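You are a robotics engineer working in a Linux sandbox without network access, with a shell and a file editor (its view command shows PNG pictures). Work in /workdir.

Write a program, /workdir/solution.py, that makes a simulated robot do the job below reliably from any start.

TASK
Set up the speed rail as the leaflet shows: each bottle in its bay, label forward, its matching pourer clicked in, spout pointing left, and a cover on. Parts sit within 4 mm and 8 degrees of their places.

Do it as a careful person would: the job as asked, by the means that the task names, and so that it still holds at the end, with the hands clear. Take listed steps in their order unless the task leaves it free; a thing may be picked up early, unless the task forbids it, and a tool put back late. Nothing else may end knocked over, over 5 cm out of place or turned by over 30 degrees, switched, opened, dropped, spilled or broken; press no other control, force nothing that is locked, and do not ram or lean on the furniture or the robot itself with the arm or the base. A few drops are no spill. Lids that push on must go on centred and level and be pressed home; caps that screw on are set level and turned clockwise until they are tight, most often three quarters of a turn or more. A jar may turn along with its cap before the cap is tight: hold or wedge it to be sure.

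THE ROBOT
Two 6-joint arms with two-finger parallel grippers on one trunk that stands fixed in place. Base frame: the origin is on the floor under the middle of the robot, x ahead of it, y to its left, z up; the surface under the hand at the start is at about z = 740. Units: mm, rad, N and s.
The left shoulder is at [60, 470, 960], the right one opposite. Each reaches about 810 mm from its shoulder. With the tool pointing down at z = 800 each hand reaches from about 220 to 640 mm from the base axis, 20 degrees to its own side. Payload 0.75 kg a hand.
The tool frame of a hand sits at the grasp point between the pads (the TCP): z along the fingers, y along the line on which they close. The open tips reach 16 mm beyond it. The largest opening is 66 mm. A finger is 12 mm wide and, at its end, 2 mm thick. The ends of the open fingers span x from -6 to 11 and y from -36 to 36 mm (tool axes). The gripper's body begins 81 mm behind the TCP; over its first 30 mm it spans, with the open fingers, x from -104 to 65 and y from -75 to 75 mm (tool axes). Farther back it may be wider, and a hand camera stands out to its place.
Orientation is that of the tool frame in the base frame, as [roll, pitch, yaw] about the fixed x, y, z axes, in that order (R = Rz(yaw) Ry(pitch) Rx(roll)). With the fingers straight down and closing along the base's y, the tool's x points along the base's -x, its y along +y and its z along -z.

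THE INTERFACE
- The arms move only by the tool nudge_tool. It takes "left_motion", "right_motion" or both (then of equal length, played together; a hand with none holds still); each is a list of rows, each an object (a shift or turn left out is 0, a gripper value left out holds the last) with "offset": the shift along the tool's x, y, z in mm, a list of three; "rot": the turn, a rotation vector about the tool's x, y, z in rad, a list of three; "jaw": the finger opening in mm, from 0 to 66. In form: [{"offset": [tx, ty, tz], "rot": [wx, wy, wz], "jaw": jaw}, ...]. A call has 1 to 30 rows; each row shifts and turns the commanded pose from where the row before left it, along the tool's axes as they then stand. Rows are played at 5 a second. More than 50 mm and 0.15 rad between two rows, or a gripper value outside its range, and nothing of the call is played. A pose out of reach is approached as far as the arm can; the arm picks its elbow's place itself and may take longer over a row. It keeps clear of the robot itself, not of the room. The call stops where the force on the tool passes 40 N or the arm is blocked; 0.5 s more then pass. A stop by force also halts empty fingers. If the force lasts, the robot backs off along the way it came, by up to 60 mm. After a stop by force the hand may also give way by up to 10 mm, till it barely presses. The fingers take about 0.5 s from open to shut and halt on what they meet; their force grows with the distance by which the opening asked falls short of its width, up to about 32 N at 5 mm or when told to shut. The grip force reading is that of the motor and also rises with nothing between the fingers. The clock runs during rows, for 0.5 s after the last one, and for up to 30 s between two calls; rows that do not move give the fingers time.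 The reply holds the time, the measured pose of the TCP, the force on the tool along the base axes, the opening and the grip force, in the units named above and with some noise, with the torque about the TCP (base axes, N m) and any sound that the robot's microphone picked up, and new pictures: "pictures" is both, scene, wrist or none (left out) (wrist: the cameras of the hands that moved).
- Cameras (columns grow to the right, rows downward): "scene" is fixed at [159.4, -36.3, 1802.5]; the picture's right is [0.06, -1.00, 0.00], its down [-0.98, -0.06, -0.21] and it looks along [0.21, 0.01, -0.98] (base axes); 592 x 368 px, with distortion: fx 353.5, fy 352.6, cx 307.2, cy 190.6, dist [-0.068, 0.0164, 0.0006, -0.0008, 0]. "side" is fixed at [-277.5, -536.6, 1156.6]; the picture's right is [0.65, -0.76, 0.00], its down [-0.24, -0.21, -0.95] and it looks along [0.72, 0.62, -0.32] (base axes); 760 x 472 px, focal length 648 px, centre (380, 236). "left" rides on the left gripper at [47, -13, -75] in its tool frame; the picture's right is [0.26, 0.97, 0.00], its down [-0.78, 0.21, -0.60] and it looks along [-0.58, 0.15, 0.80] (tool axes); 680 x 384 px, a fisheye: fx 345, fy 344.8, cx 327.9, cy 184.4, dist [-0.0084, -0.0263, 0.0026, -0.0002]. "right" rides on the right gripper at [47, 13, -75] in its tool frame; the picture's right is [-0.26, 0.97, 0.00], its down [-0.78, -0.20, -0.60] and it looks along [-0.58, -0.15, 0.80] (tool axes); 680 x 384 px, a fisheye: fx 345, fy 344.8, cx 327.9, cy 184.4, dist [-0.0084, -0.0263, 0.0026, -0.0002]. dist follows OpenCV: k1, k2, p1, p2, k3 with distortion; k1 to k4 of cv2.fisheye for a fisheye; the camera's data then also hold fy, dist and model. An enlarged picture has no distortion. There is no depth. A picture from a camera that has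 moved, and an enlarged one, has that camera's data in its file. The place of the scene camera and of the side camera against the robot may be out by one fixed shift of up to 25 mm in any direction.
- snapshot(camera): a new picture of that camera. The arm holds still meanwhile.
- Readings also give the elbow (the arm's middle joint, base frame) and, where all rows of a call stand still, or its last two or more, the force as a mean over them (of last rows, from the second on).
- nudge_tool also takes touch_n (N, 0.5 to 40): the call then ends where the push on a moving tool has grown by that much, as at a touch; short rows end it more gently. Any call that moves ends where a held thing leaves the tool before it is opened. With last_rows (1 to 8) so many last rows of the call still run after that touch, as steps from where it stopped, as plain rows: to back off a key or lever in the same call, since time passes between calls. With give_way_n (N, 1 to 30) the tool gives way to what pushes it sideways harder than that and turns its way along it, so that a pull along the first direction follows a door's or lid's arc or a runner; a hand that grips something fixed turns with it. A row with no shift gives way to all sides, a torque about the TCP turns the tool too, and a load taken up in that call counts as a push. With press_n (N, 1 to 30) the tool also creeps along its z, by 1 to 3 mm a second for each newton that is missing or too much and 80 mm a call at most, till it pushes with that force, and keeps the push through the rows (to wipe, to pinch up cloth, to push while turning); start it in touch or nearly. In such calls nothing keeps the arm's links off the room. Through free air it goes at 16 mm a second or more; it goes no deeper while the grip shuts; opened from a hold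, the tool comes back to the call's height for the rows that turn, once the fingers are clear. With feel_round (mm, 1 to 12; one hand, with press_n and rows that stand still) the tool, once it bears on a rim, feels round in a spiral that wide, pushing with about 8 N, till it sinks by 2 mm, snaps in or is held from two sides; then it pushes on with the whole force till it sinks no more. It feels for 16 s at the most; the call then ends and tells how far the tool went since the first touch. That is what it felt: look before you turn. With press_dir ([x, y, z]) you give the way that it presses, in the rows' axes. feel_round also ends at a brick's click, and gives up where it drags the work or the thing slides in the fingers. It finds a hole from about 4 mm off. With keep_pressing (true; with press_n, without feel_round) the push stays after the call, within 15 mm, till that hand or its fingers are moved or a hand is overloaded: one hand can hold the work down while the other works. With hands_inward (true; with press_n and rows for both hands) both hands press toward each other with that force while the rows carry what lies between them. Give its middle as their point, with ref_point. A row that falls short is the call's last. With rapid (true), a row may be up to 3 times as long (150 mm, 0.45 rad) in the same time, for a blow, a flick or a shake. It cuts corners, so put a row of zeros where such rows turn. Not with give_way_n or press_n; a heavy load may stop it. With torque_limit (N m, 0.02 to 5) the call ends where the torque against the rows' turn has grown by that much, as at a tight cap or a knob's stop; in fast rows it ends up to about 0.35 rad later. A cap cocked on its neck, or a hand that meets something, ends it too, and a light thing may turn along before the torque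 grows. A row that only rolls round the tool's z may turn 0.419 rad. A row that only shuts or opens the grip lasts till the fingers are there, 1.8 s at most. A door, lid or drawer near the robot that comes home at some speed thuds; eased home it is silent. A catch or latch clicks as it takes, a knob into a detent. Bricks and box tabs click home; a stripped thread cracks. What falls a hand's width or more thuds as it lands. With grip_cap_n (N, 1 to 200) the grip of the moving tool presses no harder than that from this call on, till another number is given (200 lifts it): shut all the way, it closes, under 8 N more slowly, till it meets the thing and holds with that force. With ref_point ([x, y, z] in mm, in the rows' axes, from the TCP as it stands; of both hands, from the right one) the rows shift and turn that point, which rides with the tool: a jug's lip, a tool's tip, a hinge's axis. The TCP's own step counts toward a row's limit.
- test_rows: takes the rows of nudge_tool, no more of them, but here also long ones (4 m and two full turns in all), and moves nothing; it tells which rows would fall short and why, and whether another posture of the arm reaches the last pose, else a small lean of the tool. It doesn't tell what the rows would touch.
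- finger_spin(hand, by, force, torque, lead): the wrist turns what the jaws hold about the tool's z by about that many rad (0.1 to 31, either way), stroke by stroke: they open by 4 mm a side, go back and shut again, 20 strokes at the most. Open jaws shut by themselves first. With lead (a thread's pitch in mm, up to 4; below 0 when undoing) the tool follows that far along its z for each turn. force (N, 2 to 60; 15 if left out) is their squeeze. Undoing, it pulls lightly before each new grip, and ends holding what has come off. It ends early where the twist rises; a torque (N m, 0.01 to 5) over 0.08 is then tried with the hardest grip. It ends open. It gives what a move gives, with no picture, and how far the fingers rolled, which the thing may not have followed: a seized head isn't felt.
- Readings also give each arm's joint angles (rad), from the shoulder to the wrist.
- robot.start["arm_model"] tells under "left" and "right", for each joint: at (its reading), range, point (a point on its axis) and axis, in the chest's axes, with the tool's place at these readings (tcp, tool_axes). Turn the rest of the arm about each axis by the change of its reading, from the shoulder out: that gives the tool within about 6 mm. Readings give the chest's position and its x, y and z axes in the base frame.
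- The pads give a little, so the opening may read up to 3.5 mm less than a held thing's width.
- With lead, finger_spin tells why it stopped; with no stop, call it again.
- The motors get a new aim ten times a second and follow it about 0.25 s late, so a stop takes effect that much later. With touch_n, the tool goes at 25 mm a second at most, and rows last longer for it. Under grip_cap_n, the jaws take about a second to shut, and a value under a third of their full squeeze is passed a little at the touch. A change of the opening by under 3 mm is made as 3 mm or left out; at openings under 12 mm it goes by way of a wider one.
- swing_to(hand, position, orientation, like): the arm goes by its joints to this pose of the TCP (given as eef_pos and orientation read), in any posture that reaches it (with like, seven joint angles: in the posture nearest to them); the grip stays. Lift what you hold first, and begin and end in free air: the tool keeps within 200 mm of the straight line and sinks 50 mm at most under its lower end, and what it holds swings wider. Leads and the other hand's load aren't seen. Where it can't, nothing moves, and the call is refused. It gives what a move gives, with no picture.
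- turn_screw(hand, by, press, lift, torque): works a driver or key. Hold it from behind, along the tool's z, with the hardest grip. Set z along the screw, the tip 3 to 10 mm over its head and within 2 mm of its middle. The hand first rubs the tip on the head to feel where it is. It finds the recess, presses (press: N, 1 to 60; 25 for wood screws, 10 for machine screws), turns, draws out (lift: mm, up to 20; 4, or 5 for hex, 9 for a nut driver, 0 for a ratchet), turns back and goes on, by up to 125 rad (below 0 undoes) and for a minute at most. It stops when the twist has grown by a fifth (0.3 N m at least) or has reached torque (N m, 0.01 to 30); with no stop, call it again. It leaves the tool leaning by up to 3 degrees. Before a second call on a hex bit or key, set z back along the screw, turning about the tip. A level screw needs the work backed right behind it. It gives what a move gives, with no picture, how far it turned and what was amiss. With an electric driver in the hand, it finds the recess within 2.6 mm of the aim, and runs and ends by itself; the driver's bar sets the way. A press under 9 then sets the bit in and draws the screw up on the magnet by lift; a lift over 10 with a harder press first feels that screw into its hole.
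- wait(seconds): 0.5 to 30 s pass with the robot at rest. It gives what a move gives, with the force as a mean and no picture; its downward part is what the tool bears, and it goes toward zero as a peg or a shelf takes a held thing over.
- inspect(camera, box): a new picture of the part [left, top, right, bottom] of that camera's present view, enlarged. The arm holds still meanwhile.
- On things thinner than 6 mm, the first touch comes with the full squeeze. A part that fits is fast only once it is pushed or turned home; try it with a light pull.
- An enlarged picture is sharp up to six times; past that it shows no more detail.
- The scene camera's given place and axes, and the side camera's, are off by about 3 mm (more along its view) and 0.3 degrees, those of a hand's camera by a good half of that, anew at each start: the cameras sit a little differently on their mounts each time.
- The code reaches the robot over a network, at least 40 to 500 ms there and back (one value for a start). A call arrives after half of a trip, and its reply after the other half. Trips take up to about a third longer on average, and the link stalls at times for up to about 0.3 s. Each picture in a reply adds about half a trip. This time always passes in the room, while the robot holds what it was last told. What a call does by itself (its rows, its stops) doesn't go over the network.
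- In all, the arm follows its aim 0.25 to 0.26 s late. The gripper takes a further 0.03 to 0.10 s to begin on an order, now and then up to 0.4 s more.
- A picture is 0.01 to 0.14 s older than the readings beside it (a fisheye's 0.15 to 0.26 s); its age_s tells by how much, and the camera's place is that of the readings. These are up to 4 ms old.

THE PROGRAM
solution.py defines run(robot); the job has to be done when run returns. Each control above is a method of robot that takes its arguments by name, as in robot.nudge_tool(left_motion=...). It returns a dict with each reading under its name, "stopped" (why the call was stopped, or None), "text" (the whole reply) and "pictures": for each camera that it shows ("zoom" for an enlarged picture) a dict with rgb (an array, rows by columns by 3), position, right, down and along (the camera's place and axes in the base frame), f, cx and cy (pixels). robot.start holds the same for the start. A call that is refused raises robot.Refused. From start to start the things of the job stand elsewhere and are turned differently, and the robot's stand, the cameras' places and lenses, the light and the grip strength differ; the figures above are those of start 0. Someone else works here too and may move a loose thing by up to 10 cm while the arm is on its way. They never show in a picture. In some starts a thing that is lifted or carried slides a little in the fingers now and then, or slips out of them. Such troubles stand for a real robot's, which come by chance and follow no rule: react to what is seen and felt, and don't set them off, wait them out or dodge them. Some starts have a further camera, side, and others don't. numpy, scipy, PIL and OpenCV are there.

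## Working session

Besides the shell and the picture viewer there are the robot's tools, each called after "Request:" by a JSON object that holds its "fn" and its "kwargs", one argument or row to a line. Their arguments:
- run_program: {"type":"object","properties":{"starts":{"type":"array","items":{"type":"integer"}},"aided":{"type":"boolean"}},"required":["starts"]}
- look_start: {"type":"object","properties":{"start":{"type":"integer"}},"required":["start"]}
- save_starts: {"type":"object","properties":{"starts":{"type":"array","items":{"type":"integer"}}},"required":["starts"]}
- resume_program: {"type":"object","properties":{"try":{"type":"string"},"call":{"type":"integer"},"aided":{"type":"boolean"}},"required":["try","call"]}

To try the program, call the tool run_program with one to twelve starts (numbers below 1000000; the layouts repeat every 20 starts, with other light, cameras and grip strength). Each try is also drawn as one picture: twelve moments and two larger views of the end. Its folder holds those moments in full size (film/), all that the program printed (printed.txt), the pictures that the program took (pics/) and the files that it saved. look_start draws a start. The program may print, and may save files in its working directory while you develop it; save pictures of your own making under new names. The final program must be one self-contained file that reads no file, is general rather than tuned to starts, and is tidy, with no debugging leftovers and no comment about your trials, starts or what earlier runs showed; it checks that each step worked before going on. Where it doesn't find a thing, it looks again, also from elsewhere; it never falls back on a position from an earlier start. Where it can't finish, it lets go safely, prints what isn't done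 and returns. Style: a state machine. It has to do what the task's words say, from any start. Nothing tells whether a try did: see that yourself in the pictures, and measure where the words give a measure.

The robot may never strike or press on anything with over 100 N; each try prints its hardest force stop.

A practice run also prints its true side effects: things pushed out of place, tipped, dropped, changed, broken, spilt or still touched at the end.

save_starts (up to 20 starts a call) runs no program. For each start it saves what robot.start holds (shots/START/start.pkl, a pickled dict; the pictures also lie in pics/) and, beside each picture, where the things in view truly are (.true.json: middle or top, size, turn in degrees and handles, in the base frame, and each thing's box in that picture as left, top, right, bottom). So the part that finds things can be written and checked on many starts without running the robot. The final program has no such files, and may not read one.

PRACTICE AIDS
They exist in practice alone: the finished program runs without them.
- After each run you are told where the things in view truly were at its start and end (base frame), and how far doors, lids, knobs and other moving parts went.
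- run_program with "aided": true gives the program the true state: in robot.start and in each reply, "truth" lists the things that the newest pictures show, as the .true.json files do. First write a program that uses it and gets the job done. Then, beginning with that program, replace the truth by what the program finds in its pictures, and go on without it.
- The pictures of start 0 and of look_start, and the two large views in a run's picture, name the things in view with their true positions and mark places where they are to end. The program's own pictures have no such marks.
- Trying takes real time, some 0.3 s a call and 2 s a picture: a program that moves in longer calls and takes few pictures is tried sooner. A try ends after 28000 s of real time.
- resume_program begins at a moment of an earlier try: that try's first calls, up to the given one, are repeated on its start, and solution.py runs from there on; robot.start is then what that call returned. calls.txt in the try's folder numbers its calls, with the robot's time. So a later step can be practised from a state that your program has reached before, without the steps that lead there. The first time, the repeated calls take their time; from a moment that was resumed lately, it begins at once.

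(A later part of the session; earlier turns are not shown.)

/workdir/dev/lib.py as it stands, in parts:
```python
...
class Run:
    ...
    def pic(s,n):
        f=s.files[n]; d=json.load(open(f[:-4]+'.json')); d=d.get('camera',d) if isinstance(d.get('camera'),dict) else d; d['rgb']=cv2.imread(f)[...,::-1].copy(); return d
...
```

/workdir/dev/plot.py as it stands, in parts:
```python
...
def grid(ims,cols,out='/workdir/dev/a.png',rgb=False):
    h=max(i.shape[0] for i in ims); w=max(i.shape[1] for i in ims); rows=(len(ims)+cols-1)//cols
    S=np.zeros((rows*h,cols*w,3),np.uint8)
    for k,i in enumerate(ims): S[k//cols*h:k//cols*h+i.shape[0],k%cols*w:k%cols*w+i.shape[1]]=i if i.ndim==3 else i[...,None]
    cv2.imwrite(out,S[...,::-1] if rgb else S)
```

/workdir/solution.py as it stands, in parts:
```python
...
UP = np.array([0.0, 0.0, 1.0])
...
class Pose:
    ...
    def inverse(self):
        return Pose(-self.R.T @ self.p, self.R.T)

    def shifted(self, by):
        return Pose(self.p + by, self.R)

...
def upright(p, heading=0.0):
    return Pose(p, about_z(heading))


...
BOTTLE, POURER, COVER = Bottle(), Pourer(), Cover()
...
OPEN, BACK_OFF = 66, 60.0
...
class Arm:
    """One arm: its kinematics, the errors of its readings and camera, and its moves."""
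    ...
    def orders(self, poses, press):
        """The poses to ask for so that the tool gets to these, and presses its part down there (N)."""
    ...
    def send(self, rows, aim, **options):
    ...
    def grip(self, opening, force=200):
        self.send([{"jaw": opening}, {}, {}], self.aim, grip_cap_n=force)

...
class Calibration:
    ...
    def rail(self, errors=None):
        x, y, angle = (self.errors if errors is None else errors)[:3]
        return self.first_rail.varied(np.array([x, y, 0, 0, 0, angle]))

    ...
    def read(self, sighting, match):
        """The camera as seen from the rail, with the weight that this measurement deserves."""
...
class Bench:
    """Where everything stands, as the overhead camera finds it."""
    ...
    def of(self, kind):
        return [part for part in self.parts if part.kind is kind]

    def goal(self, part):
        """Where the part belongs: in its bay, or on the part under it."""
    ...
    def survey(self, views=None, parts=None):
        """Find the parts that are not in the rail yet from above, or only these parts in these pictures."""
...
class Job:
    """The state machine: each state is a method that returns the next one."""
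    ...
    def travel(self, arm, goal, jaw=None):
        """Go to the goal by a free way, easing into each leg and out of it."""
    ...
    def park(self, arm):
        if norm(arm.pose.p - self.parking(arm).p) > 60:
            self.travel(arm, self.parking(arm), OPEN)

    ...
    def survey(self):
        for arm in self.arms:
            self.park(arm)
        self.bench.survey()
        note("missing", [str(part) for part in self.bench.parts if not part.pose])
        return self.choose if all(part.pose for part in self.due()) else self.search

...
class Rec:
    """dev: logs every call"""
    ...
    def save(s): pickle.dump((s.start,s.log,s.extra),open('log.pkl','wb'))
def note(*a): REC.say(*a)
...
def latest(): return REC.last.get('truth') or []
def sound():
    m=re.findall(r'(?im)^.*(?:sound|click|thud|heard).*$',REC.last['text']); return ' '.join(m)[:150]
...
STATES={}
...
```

```bash
cd /workdir; for f in dev/ed.py dev/lib.py dev/rec.py dev/main.py dev/resume.py dev/main_r1.py dev/inj_trim.py dev/mk.sh dev/sum.sh dev/t21.py dev/tr.py dev/t3.py; do echo "#### $f"; cat $f; done; ls; ls tries 2>/dev/null | tail -20
```

```text
#### dev/ed.py
def sub(f,a,b,c=1):
    f='/workdir/src/'+f; s=open(f).read(); assert a in s,(f,a); open(f,'w').write(s.replace(a,b,c))
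def between_(f,a,b,new):
    f='/workdir/src/'+f; s=open(f).read(); i=s.index(a); j=s.index(b,i) if b else len(s); open(f,'w').write(s[:i]+new+s[j:])
#### dev/lib.py
import glob, pickle, json, sys
sys.path.insert(0,'/workdir/dev')
import base as B
from plot import grid, plot
for _f in sorted(glob.glob('/workdir/src/[0-9]*.py')): exec(compile(open(_f).read(),_f,'exec'))
np.set_printoptions(precision=2, suppress=True, linewidth=200)
def draw(view,outline,pose,im=None,S=1,col=(0,255,255)):
    if im is None: im=cv2.resize(np.clip(view.image,0,255).astype(np.uint8),None,fx=S,fy=S,interpolation=cv2.INTER_CUBIC)
    px,n,ok=view.trace(outline,pose)
    for p in px[ok]: cv2.circle(im,tuple(((p+.5)*S*8-4).astype(int).tolist()),8,col,-1,cv2.LINE_AA,3)
    return im
def crop(view,im,P,half,size=400,S=1):
    u,v=(view.project(np.array(P,float))+.5)*S; h=half*view.scale(np.array(P,float))*S
    M=np.array([[size/2/h,0,size/2-u*size/2/h],[0,size/2/h,size/2-v*size/2/h]])
    return cv2.warpAffine(im,M,(size,size),flags=cv2.INTER_CUBIC)
def shapefit(make,dims,obs,reach=(2,1,.5,.3,.3,.3),sd=None):
    """obs: list of (view,pose,spread); fits dims and poses together"""
    names=list(dims); x=np.array([dims[k] for k in names],float); x0=x.copy(); poses=[o[1] for o in obs]; n=len(x)
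    sd=np.array([(sd or {}).get(k,2.) for k in names])
    for w in reach:
        H=np.zeros((n+6*len(obs),)*2); g=np.zeros(len(H)); H[:n,:n]=np.diag(sd**-2.); g[:n]=(x0-x)/sd**2
        O=make(**dict(zip(names,x))); Os=[make(**dict(zip(names,x+.01*e))) for e in np.eye(n)]; mets=[]
        for i,(v,p0,sp) in enumerate(obs):
            p=poses[i]; px,nn,ok=v.trace(O,p); width=max(w*v.scale(p.p)/1.5,.7)
            J=np.zeros((len(px),len(H)))
            for k,o in enumerate(Os): J[:,k]=((v.trace(o,p)[0]-px)*nn).sum(1)/.01
            for k,e in enumerate(np.diag([.1]*3+[.001]*3)): J[:,n+6*i+k]=((v.trace(O,p.varied(e))[0]-px)*nn).sum(1)/e.sum()
            J=J[ok]; wh,st=v.edges(px[ok],nn[ok],3*width,O.shade[ok]); W=st*np.exp(-.5*(wh/width)**2); t=W.sum(1); m=t/(t+.15); a=(W*wh).sum(1)/np.maximum(t,1e-9)
            H+=(J.T*m)@J/width**2; g+=(J.T*m)@a/width**2
            s=slice(n+6*i,n+6*i+6); H[s,s]+=np.diag(np.array(sp)**-2.); g[s]-=p.since(p0)/np.array(sp)**2
            mets.append({k:round(float(np.minimum(t,1)[O.tags[ok]==k].mean()),2) for k in dict.fromkeys(O.tags[ok].tolist())})
        d=np.linalg.solve(H,g); x=x+d[:n]; poses=[p.varied(d[n+6*i:n+6*i+6]) for i,p in enumerate(poses)]
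    return dict(zip(names,x.round(2).tolist())),poses,mets
def oldlog(run): return pickle.load(open(f'/workdir/runs/{run}/log.pkl','rb'))
class Stub:
    def __init__(s,start): s.start=start; s.next=None
    def inspect(s,**k): return s.next
def sketch(*a): pass
def note(*a): pass
def up(p): return None if p is None else Pose(*p)
class Run:
    def __init__(s,name):
        s.dir=f'/workdir/runs/{name}'; s.start,s.log,s.extra=pickle.load(open(s.dir+'/log.pkl','rb'))
        fs=sorted(glob.glob(s.dir+'/pics/*_zoom.png'),key=lambda f:int(f.split('/')[-1].split('_')[0])); idx=[i+1 for i,e in enumerate(s.log) if e[0]=='inspect']
        s.files=dict(zip(idx,fs[-len(idx):]))
    def pic(s,n):
        f=s.files[n]; d=json.load(open(f[:-4]+'.json')); d=d.get('camera',d) if isinstance(d.get('camera'),dict) else d; d['rgb']=cv2.imread(f)[...,::-1].copy(); return d
    def view(s,n,corr=Pose()): return View(s.pic(n),corr)
    def state(s): return pickle.load(open(s.dir+'/state.pkl','rb'))
def bench_of(S,start=None):
    b=Bench(Stub(start)); b.rail,b.leaflet,b.block,b.correction=map(up,(S['rail'],S['leaflet'],S['block'],S['corr']))
    for p,(ps,d,i,dn) in zip(b.parts,S['parts']): p.pose,p.doubt,p.in_bay,p.done=up(ps),d,i,dn
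    return b
def sights(runs,prefix):
    out=[]
    for run in runs:
        R=Run(run)
        for n,label,cam,ps in R.extra:
            if label.startswith(prefix) and n in R.files:
                v=R.view(n); v.camera=up(cam); o=R.log[n-1][3]; name=R.log[n-1][2]['camera']
                if name!='scene':
                    a=Arm(Stub(R.start),name); tool=v.camera@v.given.inverse()@Pose(o[name+'_eef_pos'],Rotation.from_euler('xyz',o[name+'_orientation']).as_matrix()) if name+'_eef_pos' in o else None
                    if tool:
                        for f in finger_points(o[name+'_gripper_width']): v.mask(tool(f),2.5*v.scale(tool.p))
                out.append((run,n,label,v,up(ps),o.get('truth')))
    return out
#### dev/rec.py


import pickle, time, traceback
class Rec:
    """dev: logs every call"""
    def __init__(s, robot):
        global REC; REC=s
        s._r=robot; s.start=robot.start; s.Refused=robot.Refused; s.log=[]; s.f=open('out.txt','w'); s.tag=''; s.extra=[]; s.truth={}; s.n=0
    def __getattr__(s,name):
        def call(**k):
            o=getattr(s._r,name)(**k); s.last=o; s.n+=1
            s.log.append((name,s.tag,k,{a:b for a,b in o.items() if a!='pictures'}))
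            for t in o.get('truth',[]): s.truth[t['name'] if t['name']!='dust cover' else (t['name'],round(t['centre'][0]/8),round(t['centre'][1]/8))]=t
            return o
        return call
    def say(s,*a): print(f'[{s.n}]',*[round(float(x),2) if isinstance(x,(float,np.floating)) else x for x in a],file=s.f,flush=True)
    def save(s): pickle.dump((s.start,s.log,s.extra),open('log.pkl','wb'))
def note(*a): REC.say(*a)
np.set_printoptions(precision=2, suppress=True, linewidth=200)
def pz(p): return None if p is None else (p.p,p.R)
def state_of(job):
    b=job.bench
    return dict(rail=pz(b.rail),leaflet=pz(b.leaflet),block=pz(b.block),corr=pz(b.correction),parts=[(pz(p.pose),p.doubt,p.in_bay,p.done) for p in b.parts],errors=[a.errors for a in job.arms],mounts=[pz(a.mount) for a in job.arms],lens=[a.lens for a in job.arms])
def true_pose(part,T):
    k=part.kind
    if k is COVER:
        c=[t for t in T if t['name']=='dust cover']
        if not c or not part.pose: return None
        t=min(c,key=lambda t:norm(np.array(t['centre'])-part.pose([0,0,31])))
    else:
        nm=DRINKS[part.bay] if k is BOTTLE else ('blue','red','green','yellow','purple')[part.bay]
        c=[t for t in T if t['name'].startswith(nm) and t['name'].endswith(k.name)]
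        if not c: return None
        t=c[0]
    h,a={'bottle':(80,-90),'pourer':(16.7,180),'cover':(31,0)}[k.name]
    p=upright(np.array(t['centre'],float)-[0,0,h],rad(t['yaw']+a)); p.tl=t['tilt']; return p
def vs_truth(part,T=None):
    t=true_pose(part,T or list(REC.truth.values()))
    if t is None or part.pose is None: return f'{part}: {None if part.pose is None else part.pose.p} no truth'
    return f'{part}: {part.pose.p-t.p} {np.degrees(wrap(part.pose.heading-t.heading)) if part.kind.facing else 0:.0f}±{np.degrees(part.doubt):.0f}'
import os
def sketch(view,outline,match,label=''):
    os.makedirs('sk',exist_ok=True)
    im=np.clip(view.image,0,255).astype(np.uint8); im[view.free==0]//=2
    px,n,ok=view.trace(outline,match.pose)
    for p in px[ok]: cv2.circle(im,tuple((p*8).astype(int).tolist()),10,(0,255,255),-1,cv2.LINE_AA,3)
    txt=' '.join(f'{t}{match.support(t):.2f}' for t in dict.fromkeys(match.tags.tolist()))
    cv2.putText(im,f'{REC.n} {label}',(3,22),0,.8,(255,0,0),2); cv2.putText(im,txt,(3,im.shape[0]-8),0,.55,(255,0,255),2)
    k=len(os.listdir('sk')); cv2.imwrite(f'sk/{REC.n:04d}_{k}.jpg',im[...,::-1]); note('  see',label,txt)
    REC.extra.append((REC.n,label,pz(view.camera),pz(match.pose)))
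import re
def latest(): return REC.last.get('truth') or []
def sound():
    m=re.findall(r'(?im)^.*(?:sound|click|thud|heard).*$',REC.last['text']); return ' '.join(m)[:150]
def raw_truth(part):
    t=true_pose(part,latest()); return None if t is None else (t.p.round(1).tolist(),round(float(np.degrees(t.heading)),1),t.tl)
def held_truth(part,pose):
    q=Part(part.kind,part.bay); q.pose=pose; t=true_pose(q,latest())
    return None if t is None else f'{pose.p-t.p} {np.degrees(wrap(pose.heading-t.heading)):.1f} tilt {t.tl}'
def peek(arm):
    if 'side' in REC.start['pictures'] and arm.held:
        v=View(REC.start['pictures']['side']); P=(arm.pose@arm.in_hand).p+[0,0,15]
        box=zoom_box(v.project(P),np.full(2,75*v.scale(P)),v.size); r=REC.inspect(camera='side',box=box)
        os.makedirs('sk',exist_ok=True); im=r['pictures']['zoom']['rgb'][...,::-1].copy(); cv2.putText(im,f'{REC.n} peek',(3,22),0,.8,(0,0,255),2); cv2.imwrite(f'sk/{REC.n:04d}_p.jpg',im)
        note('peek',held_truth(arm.held,arm.pose@arm.in_hand))
def vs_truth(part,T=None):
    t=true_pose(part,T or latest())
    if t is None or part.pose is None: return f'{part}: {None if part.pose is None else part.pose.p} no truth'
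    return f'{part}: {part.pose.p-t.p} {np.degrees(wrap(part.pose.heading-t.heading)) if part.kind.facing else 0:.0f}±{np.degrees(part.doubt):.0f}'
STATES={}
def keep(job,state):
    if job.bench.rail and state: STATES[REC.n]=(state.__name__,state_of(job))
#### dev/main.py
def run(robot):
    robot=Rec(robot); job=Job(robot); T0=time.time()
    try: job.run()
    except Exception: note('CRASH',traceback.format_exc()); note(robot.last['text'][:300]); print('CRASH')
    finally:
        note('END wall',time.time()-T0,'MB',__import__('resource').getrusage(0).ru_maxrss//1024,'rail',job.bench.rail.p,np.degrees(job.bench.rail.heading))
        robot.save(); pickle.dump(STATES,open('states.pkl','wb'))
#### dev/resume.py
def up(p): return None if p is None else Pose(*p)
def restored(robot,run,n):
    now=robot.start; robot=Rec(robot); robot.last=now
    robot.start=pickle.load(open(f'/workdir/runs/{run}/log.pkl','rb'))[0]
    ST=pickle.load(open(f'/workdir/runs/{run}/states.pkl','rb')); S=ST[max(k for k in ST if k<=n)][1]
    job=Job(robot); b=job.bench
    b.rail,b.leaflet,b.block,b.correction=map(up,(S['rail'],S['leaflet'],S['block'],S['corr']))
    for p,(ps,d,i,dn) in zip(b.parts,S['parts']): p.pose,p.doubt,p.in_bay,p.done=up(ps),d,i,dn; p.clicked=dn and p.kind is POURER
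    for a,e in zip(job.arms,S['errors']): a.errors=e; a.take(now); a.aim=a.orders([a.pose],0)[0]
    return robot,job
def go(robot,job,first):
    T0=time.time(); job.prepare=lambda: first; job.prepare.__name__='resume'
    try: job.run()
    except Exception: note('CRASH',traceback.format_exc()); print('CRASH')
    finally: note('END wall',time.time()-T0); robot.save(); pickle.dump(STATES,open('states.pkl','wb'))
#### dev/main_r1.py
def run(robot):
    robot,job=restored(robot,'022_start8',622)
    part=job.bench.of(POURER)[2]; arm=job.arms[0]
    job.move=m=Move(part,arm,rad(60),rad(24),job.bench.goal(part),True)
    arm.held,arm.in_hand=part,m.hold().inverse()@part.pose; part.pose=None
    for p in job.bench.of(COVER): p.done=True
    go(robot,job,job.recover)
#### dev/inj_trim.py
_carry=Job.carry
def carry(self):
    m=self.move
    if m.to_bay and m.part.kind is POURER and m.part.bay==2 and not m.setbacks: m.target=m.target.varied([0,0,0,0,0,rad(7.5)])
    return _carry(self)
Job.carry=carry
#### dev/mk.sh
#!/bin/bash
cd /workdir; cat src/[0-9]*.py dev/rec.py "$@" > solution.py
#### dev/sum.sh
#!/bin/bash
for d in /workdir/runs/$1_start*; do echo "== $(basename $d) $(grep -c MOVE $d/out.txt) moves"; grep "TROUBLE\|CRASH\|STUCK\|missing \['\|trim\|searched" $d/out.txt | cut -c1-${2:-150} | head -12; done
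#### dev/t21.py
exec(open('/workdir/dev/lib.py').read())
def views(run,a,b):
    R=Run(run); ST=pickle.load(open(R.dir+'/states.pkl','rb')); S=ST[min(k for k in ST if k>=b)][1]
    return R,S,[(n,R.view(n,up(S['corr']))) for n in R.files if a<=n<=b and R.log[n-1][2]['camera']=='scene']
if __name__=='__main__':
  ims=[]
  for run,a,b,pts in (('027_start47',338,353,[((241,-72,766),130),((288,307,757),70),((195,21,771),70),((190,-113,771),70)]),('022_start8',642,653,[((334,61,765),70)])):
    R,S,V=views(run,a,b)
    print(run,[(t['name'],t['centre'],t['yaw'],t['tilt'],t['size']) for t in R.log[V[-1][0]-1][3]['truth'] if t['tilt']>3])
    for P,h in pts:
        P=np.array(P,float); n,v=min(V,key=lambda e:np.abs(e[1].project(P)/e[1].size-.5).max()); print(n,v.scale(P),v.size)
        ims.append(crop(v,np.clip(v.image,0,255).astype(np.uint8),P,h,480)[...,::-1])
  grid(ims,3)
#### dev/tr.py
exec(open('/workdir/dev/lib.py').read())
R=Run(sys.argv[1]); nm=sys.argv[2]
for n in range(int(sys.argv[3]),int(sys.argv[4])+1):
    name,tag,k,o=R.log[n-1]; T=[t for t in o.get('truth') or [] if nm in t['name']]
    print(n,name,k.get('camera',''),o.get('left_gripper_width'),o.get('right_gripper_width'),[(t['centre'],t['yaw'],t['tilt']) for t in T],[l for l in o['text'].split('\n') if 'heard' in l or 'stopped' in l])
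#### dev/t3.py
exec(open('/workdir/dev/lib.py').read())
def show(run,a,b):
    R=Run(run)
    for i in range(a-1,b):
        n,tag,k,o=R.log[i]
        if n!='nudge_tool': print(i+1,n); continue
        h='left' if 'left_motion' in k else 'right'
        rows=k[h+'_motion']
        print(i+1,h,len(rows),np.sum([r.get('offset',[0,0,0]) for r in rows],0),np.array(o[h+'_eef_pos']),'F',np.array(o[h+'_contact_force']),'q',np.delete(o[h+'_joint angles'],2),o['stopped'])
if __name__=='__main__': show(sys.argv[1],int(sys.argv[2]),int(sys.argv[3]))
dev
pics
runs
shots
solution.py
src
start0
```

```bash
cd /workdir; ls runs | tr '\n' ' '; echo; grep -H "TROUBLE" runs/02[3-7]*/out.txt | cut -c1-170; cat dev/fin.py
```

```text
002_start2 003_start0 004_start0 004_start4 005_start0 006_start0 007_start0 008_start0 009_start0 010_start0 010_start4 011_start0 012_start0 012_start1 012_start2 012_start3 012_start4 012_start5 012_start6 012_start7 012_start8 012_start9 013_start0 013_start4 013_start5 014_start0 014_start4 014_start5 015_start4 016_start0 016_start5 017_start1 017_start2 018_start0 018_start1 019_start0 019_start2 019_start3 020_start0 021_start0 021_start1 021_start2 021_start3 021_start4 021_start5 022_start1 022_start10 022_start11 022_start12 022_start13 022_start14 022_start15 022_start2 022_start6 022_start7 022_start8 022_start9 023_start1 023_start10 023_start11 023_start2 023_start7 023_start8 024_start12 024_start13 024_start14 024_start16 024_start17 024_start18 025_start18 025_start19 025_start20 025_start21 025_start22 025_start23 026_start8 027_start39 027_start44 027_start45 027_start46 027_start47 027_start48 
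runs/023_start1/out.txt:[581] TROUBLE pick the gin pourer is not in the grip 
runs/023_start11/out.txt:[476] TROUBLE pick stopped in row 6 (right hand): the held thing left the tool; the commanded pose is now the measured one 
runs/023_start7/out.txt:[820] TROUBLE pick the syrup cover is not where it was 
runs/024_start12/out.txt:[205] TROUBLE pick stopped in row 5 (left hand): the held thing left the tool; the commanded pose is now the measured one 
runs/024_start12/out.txt:[414] TROUBLE pick stopped in row 5 (left hand): the held thing left the tool; the commanded pose is now the measured one 
runs/024_start13/out.txt:[768] TROUBLE pick the rum cover is not where it was 
runs/024_start13/out.txt:[979] TROUBLE pick the syrup cover is not where it was 
runs/024_start14/out.txt:[485] TROUBLE pick the rum pourer is not in the grip 
runs/024_start18/out.txt:[65] TROUBLE calibrate the hands' cameras did not make out the rail 
runs/025_start18/out.txt:[726] TROUBLE pick the berry cover is not where it was 
runs/025_start19/out.txt:[357] TROUBLE carry stopped in row 2 (left hand): the force on the tool passed its limit at 40 N (the readings are from after the stop); the comm
runs/025_start19/out.txt:[362] TROUBLE carry stopped in row 4 (left hand): the force on the tool passed its limit at 40 N (the readings are from after the stop); the comm
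runs/025_start19/out.txt:[367] TROUBLE carry stopped in row 4 (left hand): the force on the tool passed its limit at 40 N (the readings are from after the stop); the comm
runs/025_start19/out.txt:[371] TROUBLE carry stopped in row 5 (left hand): the force on the tool passed its limit at 40 N (the readings are from after the stop); the comm
runs/025_start19/out.txt:[382] TROUBLE insert stopped in row 1 (left hand): the force on the tool passed its limit at 40 N (the readings are from after the stop); the com
runs/025_start19/out.txt:[639] TROUBLE check the lime pourer does not sit right yet 
runs/025_start20/out.txt:[735] TROUBLE check the lime pourer does not sit right yet 
runs/025_start21/out.txt:[782] TROUBLE pick the rum cover is not where it was 
runs/025_start22/out.txt:[562] TROUBLE check the rum pourer does not sit right yet 
runs/025_start22/out.txt:[562] TROUBLE recover 66.1 is not a number from 0 to 66 
runs/025_start22/out.txt:[782] TROUBLE check the lime pourer does not sit right yet 
runs/025_start22/out.txt:[782] TROUBLE recover 66.1 is not a number from 0 to 66 
runs/025_start23/out.txt:[567] TROUBLE check the lime pourer does not sit right yet 
runs/025_start23/out.txt:[626] TROUBLE carry out of reach 
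runs/025_start23/out.txt:[632] TROUBLE carry out of reach 
runs/025_start23/out.txt:[638] TROUBLE carry out of reach 
runs/027_start39/out.txt:[201] TROUBLE pick stopped in row 5 (left hand): the held thing left the tool; the commanded pose is now the measured one 
runs/027_start44/out.txt:[794] TROUBLE pick the gin cover is not where it was 
runs/027_start45/out.txt:[377] TROUBLE check the berry bottle does not sit right yet 
runs/027_start45/out.txt:[401] TROUBLE pick stopped in row 6 (right hand): the held thing left the tool; the commanded pose is now the measured one 
runs/027_start45/out.txt:[627] TROUBLE choose there is no way to go on with the bottles 
runs/027_start45/out.txt:[679] TROUBLE choose there is no way to go on with the bottles 
runs/027_start45/out.txt:[731] TROUBLE choose there is no way to go on with the bottles 
runs/027_start45/out.txt:[783] TROUBLE choose there is no way to go on with the bottles 
runs/027_start45/out.txt:[835] TROUBLE choose there is no way to go on with the bottles 
runs/027_start45/out.txt:[887] TROUBLE choose there is no way to go on with the bottles 
runs/027_start45/out.txt:[939] TROUBLE choose there is no way to go on with the bottles 
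runs/027_start45/out.txt:[991] TROUBLE choose there is no way to go on with the bottles 
runs/027_start45/out.txt:[1043] TROUBLE choose there is no way to go on with the bottles 
runs/027_start45/out.txt:[1095] TROUBLE choose there is no way to go on with the bottles 
runs/027_start45/out.txt:[1147] TROUBLE choose there is no way to go on with the bottles 
runs/027_start47/out.txt:[134] TROUBLE check the lime bottle does not sit right yet 
runs/027_start47/out.txt:[235] TROUBLE check the berry bottle does not sit right yet 
runs/027_start47/out.txt:[265] TROUBLE pick stopped in row 5 (right hand): the held thing left the tool; the commanded pose is now the measured one 
runs/027_start47/out.txt:[337] TROUBLE carry stopped in row 24 (right hand): the held thing left the tool; the commanded pose is now the measured one heard: thud
runs/027_start47/out.txt:[424] TROUBLE check the rum bottle does not sit right yet 
runs/027_start47/out.txt:[489] TROUBLE pick stopped in row 7 (left hand): the held thing left the tool; the commanded pose is now the measured one 
runs/027_start47/out.txt:[640] TROUBLE pick stopped in row 5 (left hand): the held thing left the tool; the commanded pose is now the measured one 
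runs/027_start47/out.txt:[781] TROUBLE choose there is no way to go on with the bottles 
runs/027_start47/out.txt:[832] TROUBLE choose there is no way to go on with the bottles 
runs/027_start47/out.txt:[883] TROUBLE choose there is no way to go on with the bottles 
runs/027_start47/out.txt:[934] TROUBLE choose there is no way to go on with the bottles 
runs/027_start47/out.txt:[985] TROUBLE choose there is no way to go on with the bottles 
runs/027_start47/out.txt:[1036] TROUBLE choose there is no way to go on with the bottles 
runs/027_start47/out.txt:[1087] TROUBLE choose there is no way to go on with the bottles 
runs/027_start47/out.txt:[1138] TROUBLE choose there is no way to go on with the bottles 
runs/027_start47/out.txt:[1189] TROUBLE choose there is no way to go on with the bottles 
runs/027_start47/out.txt:[1240] TROUBLE choose there is no way to go on with the bottles 
runs/027_start47/out.txt:[1291] TROUBLE choose there is no way to go on with the bottles 
exec(open('/workdir/dev/lib.py').read())
def final(run):
    R=Run(run); T={}; covers=[]
    idx=[i for i,e in enumerate(R.log) if e[0]=='inspect' and e[2]['camera']=='scene' and e[3].get('truth')][-10:]
    for i in idx:
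        for t in R.log[i][3]['truth']:
            if 'cover' in t['name']: covers.append(t)
            else: T[t['name']]=t
    B=np.array([T[f'{d} batch bottle']['centre'] for d in DRINKS],float)
    ST=pickle.load(open(R.dir+'/states.pkl','rb')); rail=up(ST[max(ST)][1]['rail'])
    G=rail(np.array([[0,85*(2-k),0] for k in range(5)])); E=(B-G)[:,:2]; c=E.mean(0)
    print(run,'offset',c)
    for k,(d,col) in enumerate(zip(DRINKS,('blue','red','green','yellow','purple'))):
        p=T[col+' pourer']; cv=min(covers,key=lambda t:norm(np.array(t['centre'][:2])-p['centre'][:2]))
        print(f"  {d:6s} bottle {E[k]-c} z{B[k,2]:.0f} yaw {T[d+' batch bottle']['yaw']}  pourer {np.array(p['centre'])-B[k]-[0,0,97]} yaw {p['yaw']}  cover {np.array(cv['centre'])-p['centre']-[0,0,17]} tilt {cv['tilt']}")
if __name__=='__main__':
    for r in sys.argv[1:]: final(r)
```

```bash
cd /workdir; cp -r src dev/src_v4; cat > dev/inj_drop.py <<'EOF'
import random
DROP={'armed':False,'n':0}
_follow=Arm.follow
def follow(self,poses,jaw=None,press=0.0):
    if not (DROP['armed'] and self.held and len(poses)>5): return _follow(self,poses,jaw,press)
    DROP['armed']=False; DROP['n']+=1
    rows,aims=self.rows(self.orders(poses,press)); i=random.randrange(max(1,min(len(rows)-2,26)))
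    rows=rows[:i+3]; aim=aims[len(rows)-1]; rows[i]['jaw']=self.held.kind.width+14; rows+=[{'jaw':0}]
    note('DROPPING',self.held,(aims[i]@self.in_hand).p)
    self.send(rows,aim)
Arm.follow=follow
EOF
cat > dev/main_d1.py <<'EOF'
_carry=Job.carry
def carry(self):
    m=self.move; arm=m.arm; part=m.part; kind=part.kind
    if kind.name not in KINDS: return _carry(self)
    DROP['armed']=True
    try: self.travel(arm,(m.target@arm.in_hand.inverse()).shifted(kind.lift*UP))
    except Trouble as t: note('dropped',t,sound())
    arm.held=None; part.done=True; arm.grip(OPEN); self.robot.wait(seconds=3); self.park(arm)
    if kind is POURER: part.pose=self.bench.goal(part); part.in_bay=True
    self.survey(); note('LANDED',[(t['name'],t['centre'],t['yaw'],t['tilt']) for t in latest() if t['tilt']>3])
    return self.choose
Job.carry=carry
Job.search=lambda self: self.choose
def run(robot):
    global KINDS
    robot=Rec(robot); job=Job(robot); T0=time.time(); seed=int(robot.start['left_eef_pos'][0]*10); random.seed(seed)
    KINDS=('bottle','cover') if BOTTLES else ('pourer','cover')
    if BOTTLES:
        for p in job.bench.of(POURER): p.done=True
        _goal=Bench.goal; Bench.goal=lambda s,part: upright([*_goal(s,s.of(BOTTLE)[part.bay]).p[:2],part.kind.seat],s.rail.heading+(part.kind.facing or 0))
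    try: job.run()
    except Exception: note('CRASH',traceback.format_exc()); note(robot.last['text'][:300]); print('CRASH')
    finally:
        note('END wall',time.time()-T0)
        robot.save(); pickle.dump(STATES,open('states.pkl','wb'))
EOF
echo "BOTTLES=True" > dev/flag.py; dev/mk.sh dev/flag.py dev/inj_drop.py dev/main_d1.py; python -c "import ast;ast.parse(open('solution.py').read())"
```

```text
(no output)
```

Request:
{"fn": "run_program", "kwargs": {
  "starts": [0,1,2,3],
  "aided": true
}}

```text
start 0: the program ran to its end; ended at 615 s after 368 calls; force stops 0; side effects: rail bottle rum was dropped, not set down; rail bottle syrup was dropped, not set down; rail bottle berry was dropped, not set down; picture: runs/028_start0/film.png
truly, at the start (base frame, mm): gin batch bottle middle [605.0, -235.0, 820.0], turned -22.0 degrees; dust cover middle [318.0, 90.0, 771.0], turned 146.0 degrees; rum batch bottle middle [412.0, 362.0, 820.0], turned 23.0 degrees; dust cover middle [365.0, 7.0, 771.0], turned 121.0 degrees; lime batch bottle middle [356.0, -255.0, 820.0], turned -109.0 degrees; dust cover middle [250.0, -121.0, 771.0], turned 132.0 degrees; syrup batch bottle middle [514.0, 360.0, 820.0], turned -89.0 degrees; dust cover middle [228.0, -62.0, 771.0], turned -92.0 degrees; berry batch bottle middle [285.0, 402.0, 820.0], turned 71.0 degrees; dust cover middle [271.0, -252.0, 771.0], turned -16.0 degrees; blue pourer middle [220.0, 125.0, 789.0], turned -60.0 degrees; red pourer middle [221.0, 21.0, 789.0], turned -140.0 degrees; green pourer middle [219.0, 229.0, 789.0], turned -15.0 degrees; yellow pourer middle [220.0, 177.0, 789.0], turned -90.0 degrees; purple pourer middle [220.0, 73.0, 789.0], turned -110.0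 degrees; pourer block middle [220.0, 125.0, 756.0], turned -90.0 degrees
truly, at the end (base frame, mm): gin batch bottle middle [638.0, -248.0, 766.0], turned 74.0 degrees; dust cover middle [368.0, 193.0, 757.0], turned 175.0 degrees; rum batch bottle middle [416.0, 304.0, 820.0], turned -10.0 degrees; dust cover middle [463.0, 207.0, 775.0], turned 50.0 degrees; lime batch bottle middle [542.0, -126.0, 766.0], turned -12.0 degrees; dust cover middle [265.0, -186.0, 757.0], turned -150.0 degrees; syrup batch bottle middle [527.0, 145.0, 766.0], turned 0.0 degrees; dust cover middle [555.0, 55.0, 771.0], turned 163.0 degrees; berry batch bottle middle [292.0, 111.0, 766.0], turned 12.0 degrees; dust cover middle [405.0, -233.0, 757.0], turned -74.0 degrees; blue pourer middle [220.0, 125.0, 789.0], turned -60.0 degrees; red pourer middle [221.0, 21.0, 789.0], turned -140.0 degrees; green pourer middle [219.0, 229.0, 789.0], turned -15.0 degrees; yellow pourer middle [220.0, 177.0, 789.0], turned -90.0 degrees; purple pourer middle [220.0, 73.0, 789.0], turned -110.0 degrees; ice strainer middle [250.0, 650.0, 765.0], turned 90.0 degrees

start 1: the program ran to its end; ended at 598 s after 487 calls; force stops 0; side effects: rail cover lime on the floor; rail bottle syrup was dropped, not set down; rail bottle rum was dropped, not set down; rail bottle berry was dropped, not set down; picture: runs/028_start1/film.png
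truly, at the start (base frame, mm): gin batch bottle middle [627.0, -343.0, 820.0], turned -172.0 degrees; dust cover middle [363.0, -128.0, 771.0], turned 88.0 degrees; rum batch bottle middle [464.0, 191.0, 820.0], turned -130.0 degrees; dust cover middle [428.0, -209.0, 771.0], turned 43.0 degrees; lime batch bottle middle [487.0, -353.0, 820.0], turned 13.0 degrees; dust cover middle [353.0, -200.0, 771.0], turned 64.0 degrees; syrup batch bottle middle [530.0, 320.0, 820.0], turned -62.0 degrees; dust cover middle [332.0, -275.0, 771.0], turned -118.0 degrees; berry batch bottle middle [353.0, 274.0, 820.0], turned -87.0 degrees; dust cover middle [327.0, -370.0, 771.0], turned 99.0 degrees; blue pourer middle [363.0, 49.0, 789.0], turned -56.0 degrees; red pourer middle [370.0, -55.0, 789.0], turned -136.0 degrees; green pourer middle [356.0, 153.0, 789.0], turned -11.0 degrees; yellow pourer middle [359.0, 101.0, 789.0], turned -86.0 degrees; purple pourer middle [366.0, -3.0, 789.0], turned -106.0 degrees; pourer block middle [363.0, 49.0, 756.0], turned -86.0 degrees
truly, at the end (base frame, mm): gin batch bottle middle [581.0, -441.0, 766.0], turned 176.0 degrees; dust cover middle [530.0, -75.0, 813.0], turned 34.0 degrees; rum batch bottle middle [386.0, 17.0, 778.0], turned 119.0 degrees; dust cover middle [414.0, -64.0, 771.0], turned -51.0 degrees; lime batch bottle middle [413.0, -215.0, 766.0], turned 37.0 degrees; dust cover middle [43.0, -388.0, 17.0], turned -53.0 degrees; syrup batch bottle middle [706.0, 346.0, 766.0], turned -129.0 degrees; dust cover middle [378.0, -53.0, 757.0], turned -177.0 degrees; berry batch bottle middle [378.0, 277.0, 767.0], turned 113.0 degrees; dust cover middle [340.0, -361.0, 771.0], turned 96.0 degrees; blue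 pourer middle [308.0, 39.0, 789.0], turned -62.0 degrees; red pourer middle [307.0, -67.0, 789.0], turned -116.0 degrees; green pourer middle [310.0, 142.0, 789.0], turned -16.0 degrees; yellow pourer middle [309.0, 90.0, 789.0], turned -79.0 degrees; purple pourer middle [309.0, -16.0, 789.0], turned -103.0 degrees; valve block middle [330.0, 730.0, 750.0], turned -90.0 degrees
pick: something is in the way
choose: there is no way to go on with the covers
choose: there is no way to go on with the covers
choose: there is no way to go on with the covers
choose: there is no way to go on with the covers
choose: there is no way to go on with the covers
choose: there is no way to go on with the covers
choose: there is no way to go on with the covers
choose: there is no way to go on with the covers
choose: there is no way to go on with the covers
choose: there is no way to go on with the covers
choose: there is no way to go on with the covers
Not done: the gin cover.

start 2: the program ran to its end; ended at 575 s after 477 calls; force stops 0; side effects: rail bottle syrup was dropped, not set down; rail bottle berry was dropped, not set down; rail bottle gin was dropped, not set down; picture: runs/028_start2/film.png
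truly, at the start (base frame, mm): gin batch bottle middle [435.0, -251.0, 820.0], turned -26.0 degrees; dust cover middle [268.0, -136.0, 771.0], turned 113.0 degrees; rum batch bottle middle [581.0, 262.0, 820.0], turned 95.0 degrees; dust cover middle [403.0, -109.0, 771.0], turned -84.0 degrees; lime batch bottle middle [406.0, -344.0, 820.0], turned 59.0 degrees; dust cover middle [350.0, -103.0, 771.0], turned 94.0 degrees; syrup batch bottle middle [534.0, 371.0, 820.0], turned -142.0 degrees; dust cover middle [415.0, -173.0, 771.0], turned 108.0 degrees; berry batch bottle middle [356.0, 335.0, 820.0], turned -41.0 degrees; dust cover middle [352.0, -208.0, 771.0], turned 137.0 degrees; blue pourer middle [286.0, 127.0, 789.0], turned -55.0 degrees; red pourer middle [295.0, 24.0, 789.0], turned -135.0 degrees; green pourer middle [276.0, 231.0, 789.0], turned -10.0 degrees; yellow pourer middle [281.0, 179.0, 789.0], turned -85.0 degrees; purple pourer middle [290.0, 76.0, 789.0], turned -105.0 degrees; pourer block middle [286.0, 127.0, 756.0], turned -85.0 degrees
truly, at the end (base frame, mm): gin batch bottle middle [375.0, -28.0, 766.0], turned -71.0 degrees; dust cover middle [338.0, 24.0, 757.0], turned -180.0 degrees; rum batch bottle middle [683.0, 201.0, 768.0], turned 154.0 degrees; dust cover middle [578.0, 289.0, 757.0], turned 44.0 degrees; lime batch bottle middle [262.0, -187.0, 766.0], turned 14.0 degrees; dust cover middle [365.0, 76.0, 756.0], turned -156.0 degrees; syrup batch bottle middle [424.0, 121.0, 768.0], turned 176.0 degrees; dust cover middle [602.0, 78.0, 757.0], turned 55.0 degrees; berry batch bottle middle [330.0, 194.0, 766.0], turned 3.0 degrees; dust cover middle [477.0, -332.0, 757.0], turned 41.0 degrees; blue pourer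 middle [283.0, 127.0, 789.0], turned -54.0 degrees; red pourer middle [294.0, 24.0, 789.0], turned -134.0 degrees; green pourer middle [271.0, 230.0, 789.0], turned -8.0 degrees; yellow pourer middle [277.0, 179.0, 789.0], turned -84.0 degrees; purple pourer middle [289.0, 75.0, 789.0], turned -104.0 degrees; ice strainer middle [300.0, 600.0, 765.0], turned 90.0 degrees
pick: the gin cover is not where it was
pick: the gin cover is not where it was
choose: there is no way to go on with the covers
choose: there is no way to go on with the covers
choose: there is no way to go on with the covers
choose: there is no way to go on with the covers
choose: there is no way to go on with the covers
choose: there is no way to go on with the covers
choose: there is no way to go on with the covers
choose: there is no way to go on with the covers
choose: there is no way to go on with the covers
Not done: the gin cover.

start 3: the program ran to its end; ended at 756 s after 394 calls; force stops 0; side effects: rail bottle rum was dropped, not set down; rail bottle syrup was dropped, not set down; rail bottle berry was dropped, not set down; rail bottle gin was dropped, not set down; picture: runs/028_start3/film.png
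truly, at the start (base frame, mm): gin batch bottle middle [587.0, -181.0, 820.0], turned 8.0 degrees; dust cover middle [327.0, 191.0, 771.0], turned 56.0 degrees; rum batch bottle middle [372.0, 402.0, 820.0], turned 91.0 degrees; dust cover middle [366.0, -89.0, 771.0], turned -130.0 degrees; lime batch bottle middle [442.0, -144.0, 820.0], turned 62.0 degrees; dust cover middle [365.0, -177.0, 771.0], turned 65.0 degrees; syrup batch bottle middle [484.0, 424.0, 820.0], turned -34.0 degrees; dust cover middle [228.0, -120.0, 771.0], turned 100.0 degrees; berry batch bottle middle [357.0, 500.0, 820.0], turned -55.0 degrees; dust cover middle [237.0, -195.0, 771.0], turned 67.0 degrees; blue pourer middle [236.0, 238.0, 789.0], turned -61.0 degrees; red pourer middle [234.0, 134.0, 789.0], turned -141.0 degrees; green pourer middle [238.0, 342.0, 789.0], turned -16.0 degrees; yellow pourer middle [237.0, 290.0, 789.0], turned -91.0 degrees; purple pourer middle [235.0, 186.0, 789.0], turned -111.0 degrees; pourer block middle [236.0, 238.0, 756.0], turned -91.0 degrees
truly, at the end (base frame, mm): gin batch bottle middle [474.0, -206.0, 820.0], turned 57.0 degrees; dust cover middle [351.0, 249.0, 757.0], turned -71.0 degrees; rum batch bottle middle [315.0, 376.0, 766.0], turned 45.0 degrees; dust cover middle [337.0, -51.0, 757.0], turned -35.0 degrees; lime batch bottle middle [417.0, -235.0, 766.0], turned 177.0 degrees; dust cover middle [335.0, -149.0, 756.0], turned 91.0 degrees; syrup batch bottle middle [576.0, 383.0, 766.0], turned -22.0 degrees; dust cover middle [251.0, -77.0, 757.0], turned -60.0 degrees; berry batch bottle middle [334.0, 168.0, 766.0], turned 110.0 degrees; dust cover middle [682.0, -189.0, 757.0], turned 75.0 degrees; blue pourer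 middle [206.0, 224.0, 789.0], turned -52.0 degrees; red pourer middle [214.0, 124.0, 789.0], turned -139.0 degrees; green pourer middle [197.0, 330.0, 789.0], turned 19.0 degrees; yellow pourer middle [201.0, 277.0, 789.0], turned -102.0 degrees; purple pourer middle [211.0, 176.0, 789.0], turned -116.0 degrees; ice strainer middle [250.0, 750.0, 765.0], turned 90.0 degrees
truly, parts that move: light switch rocker turns from -7 (shut) to 7 (open) degrees: 7 at the start, 7 to 7 on the way, 7 at the end
pick: the rum cover is not where it was
```

```bash
cd /workdir; grep -h "DROPPING" runs/028_start*/out.txt | cut -c1-100 | head -40; cat > dev/t22.py <<'EOF'
exec(open('/workdir/dev/lib.py').read())
ims=[]
for run in sys.argv[1:]:
    fs=sorted(glob.glob(f'/workdir/runs/{run}/film/*')); print(fs[-3:])
    R=Run(run); ns=[n for n in R.files if R.log[n-1][2]['camera']=='scene'][-9:]
    ims+=[R.pic(n)['rgb'][...,::-1] for n in ns[:6]]
    break
grid(ims,3)
EOF
python dev/t22.py 028_start2; cat dev/plot.py | head -20
```

```text
[118] DROPPING lime bottle [ 452.83 -131.48  900.46]
[143] DROPPING rum bottle [431.18 287.37 877.  ]
[171] DROPPING berry bottle [316.54  71.37 871.51]
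[198] DROPPING syrup bottle [533.84 242.64 868.37]
[225] DROPPING gin bottle [ 567.01 -205.42  846.67]
[248] DROPPING gin cover [453.86 185.74 978.48]
[274] DROPPING syrup cover [ 266.51 -117.99  828.  ]
[300] DROPPING berry cover [ 278.41 -250.98  822.55]
[325] DROPPING lime cover [453.5   31.96 980.41]
[353] DROPPING rum cover [398.31  38.41 911.71]
[114] DROPPING syrup bottle [499.16 239.02 979.59]
[140] DROPPING berry bottle [373.26 160.53 931.38]
[167] DROPPING lime bottle [ 492.02 -289.38  851.59]
[194] DROPPING rum bottle [540.61  52.44 864.34]
[228] DROPPING gin bottle [ 574.07 -251.92  870.98]
[252] DROPPING berry cover [ 358.67 -354.43  837.28]
[277] DROPPING lime cover [528.13 -72.27 974.39]
[302] DROPPING syrup cover [ 500.18 -172.78  945.02]
[352] DROPPING rum cover [410.97 -74.59 801.32]
[117] DROPPING lime bottle [ 309.29 -300.48  822.43]
[145] DROPPING syrup bottle [440.88 235.96 887.09]
[173] DROPPING rum bottle [583.   260.01 834.94]
[199] DROPPING gin bottle [288.81 -72.28 878.47]
[225] DROPPING berry bottle [368.66 290.55 830.72]
[253] DROPPING lime cover [475.21 -30.13 947.62]
[280] DROPPING berry cover [ 446.17 -188.4   929.14]
[304] DROPPING rum cover [509.16  65.95 996.94]
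[328] DROPPING syrup cover [508.24 -96.04 979.21]
[117] DROPPING berry bottle [422.61 327.01 981.09]
[149] DROPPING rum bottle [412.46 356.72 865.97]
[182] DROPPING syrup bottle [506.5  345.54 876.12]
[209] DROPPING lime bottle [413.31 -59.93 926.63]
[236] DROPPING gin bottle [462.86 -93.54 903.14]
[261] DROPPING lime cover [ 235.52 -121.48  824.98]
[306] DROPPING rum cover [386.74  -1.71 889.81]
[331] DROPPING gin cover [429.06 248.76 953.95]
[353] DROPPING syrup cover [ 375.42 -137.25  848.56]
[379] DROPPING berry cover [445.32 -33.15 995.43]
['/workdir/runs/028_start2/film/09_379s.png', '/workdir/runs/028_start2/film/10_471s.png', '/workdir/runs/028_start2/film/11_575s.png']
import numpy as np, cv2
COL=[(200,0,0),(0,0,220),(0,150,0),(200,0,200),(0,150,200),(0,0,0)]
def plot(series,title='',W=300,H=220,line=False):
    im=np.full((H,W,3),255,np.uint8)
    X=np.concatenate([np.asarray(s[0],float) for s in series]); Y=np.concatenate([np.asarray(s[1],float) for s in series])
    x0,x1,y0,y1=X.min(),X.max()+1e-9,Y.min(),Y.max()+1e-9
    f=lambda x,y:(int(38+(x-x0)/(x1-x0)*(W-45)),int(H-16-(y-y0)/(y1-y0)*(H-34)))
    if x0<0<x1: cv2.line(im,f(0,y0),f(0,y1),(190,)*3)
    if y0<0<y1: cv2.line(im,f(x0,0),f(x1,0),(190,)*3)
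    for k,(xs,ys) in enumerate(series):
        P=[f(x,y) for x,y in zip(xs,ys)]
        for p in P: cv2.circle(im,p,2,COL[k%6],-1)
        if line: cv2.polylines(im,[np.array(P)],False,COL[k%6])
    for t,p in ((title,(40,11)),(f'{y1:.3g}',(0,22)),(f'{y0:.3g}',(0,H-16)),(f'{x0:.3g}',(36,H-3)),(f'{x1:.3g}',(W-40,H-3))): cv2.putText(im,t,p,0,.38,(0,0,0))
    return im
def grid(ims,cols,out='/workdir/dev/a.png',rgb=False):
    h=max(i.shape[0] for i in ims); w=max(i.shape[1] for i in ims); rows=(len(ims)+cols-1)//cols
    S=np.zeros((rows*h,cols*w,3),np.uint8)
    for k,i in enumerate(ims): S[k//cols*h:k//cols*h+i.shape[0],k%cols*w:k%cols*w+i.shape[1]]=i if i.ndim==3 else i[...,None]
    cv2.imwrite(out,S[...,::-1] if rgb else S)
```

View /workdir/dev/a.png

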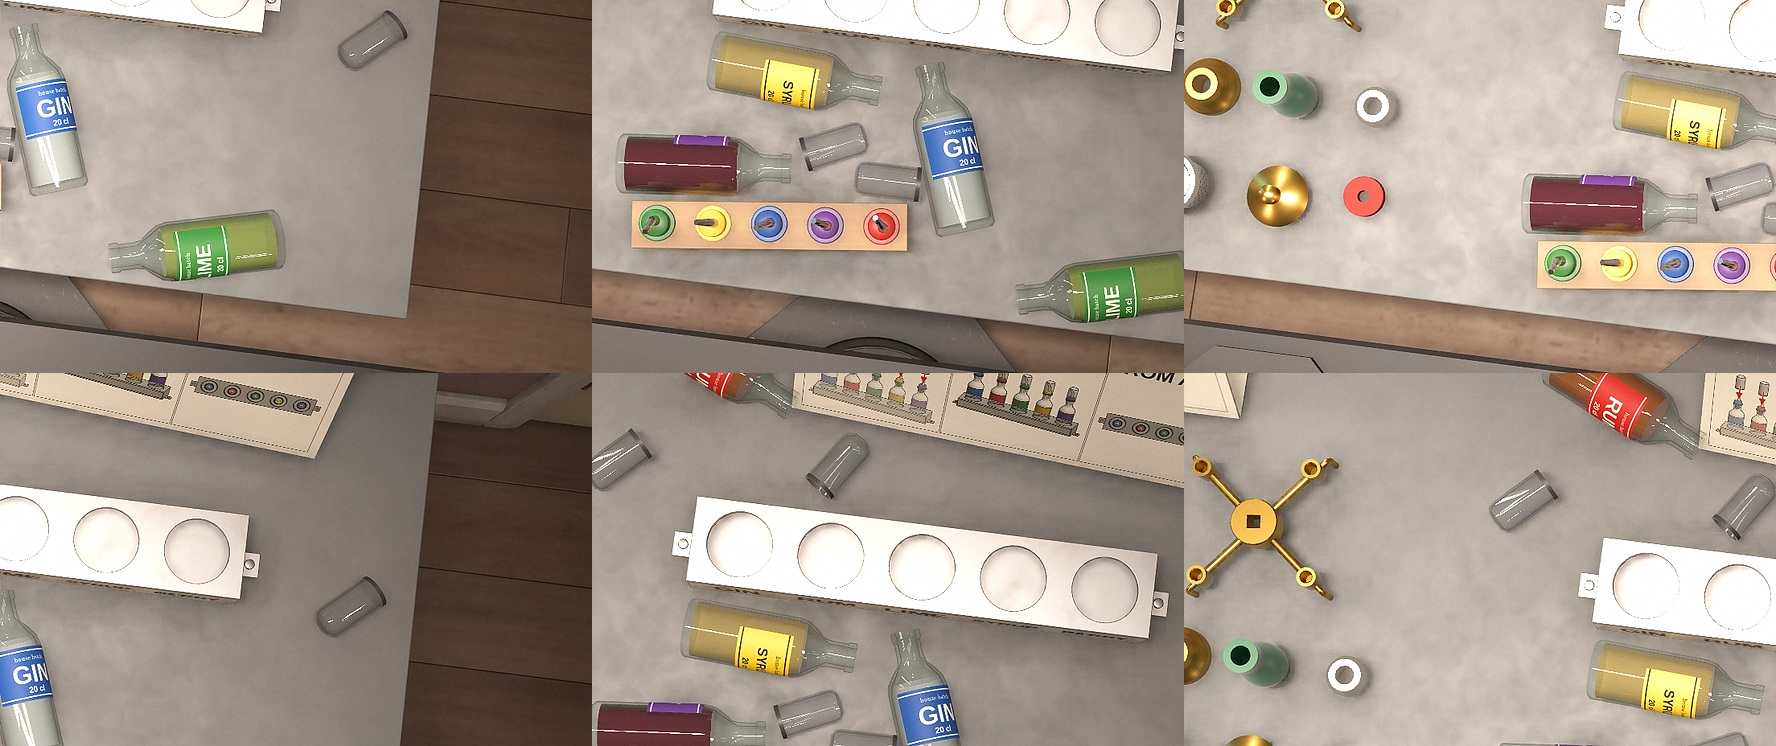

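```bash
cd /workdir; echo "BOTTLES=False" > dev/flag.py; dev/mk.sh dev/flag.py dev/inj_drop.py dev/main_d1.py
```

```text
(no output)
```

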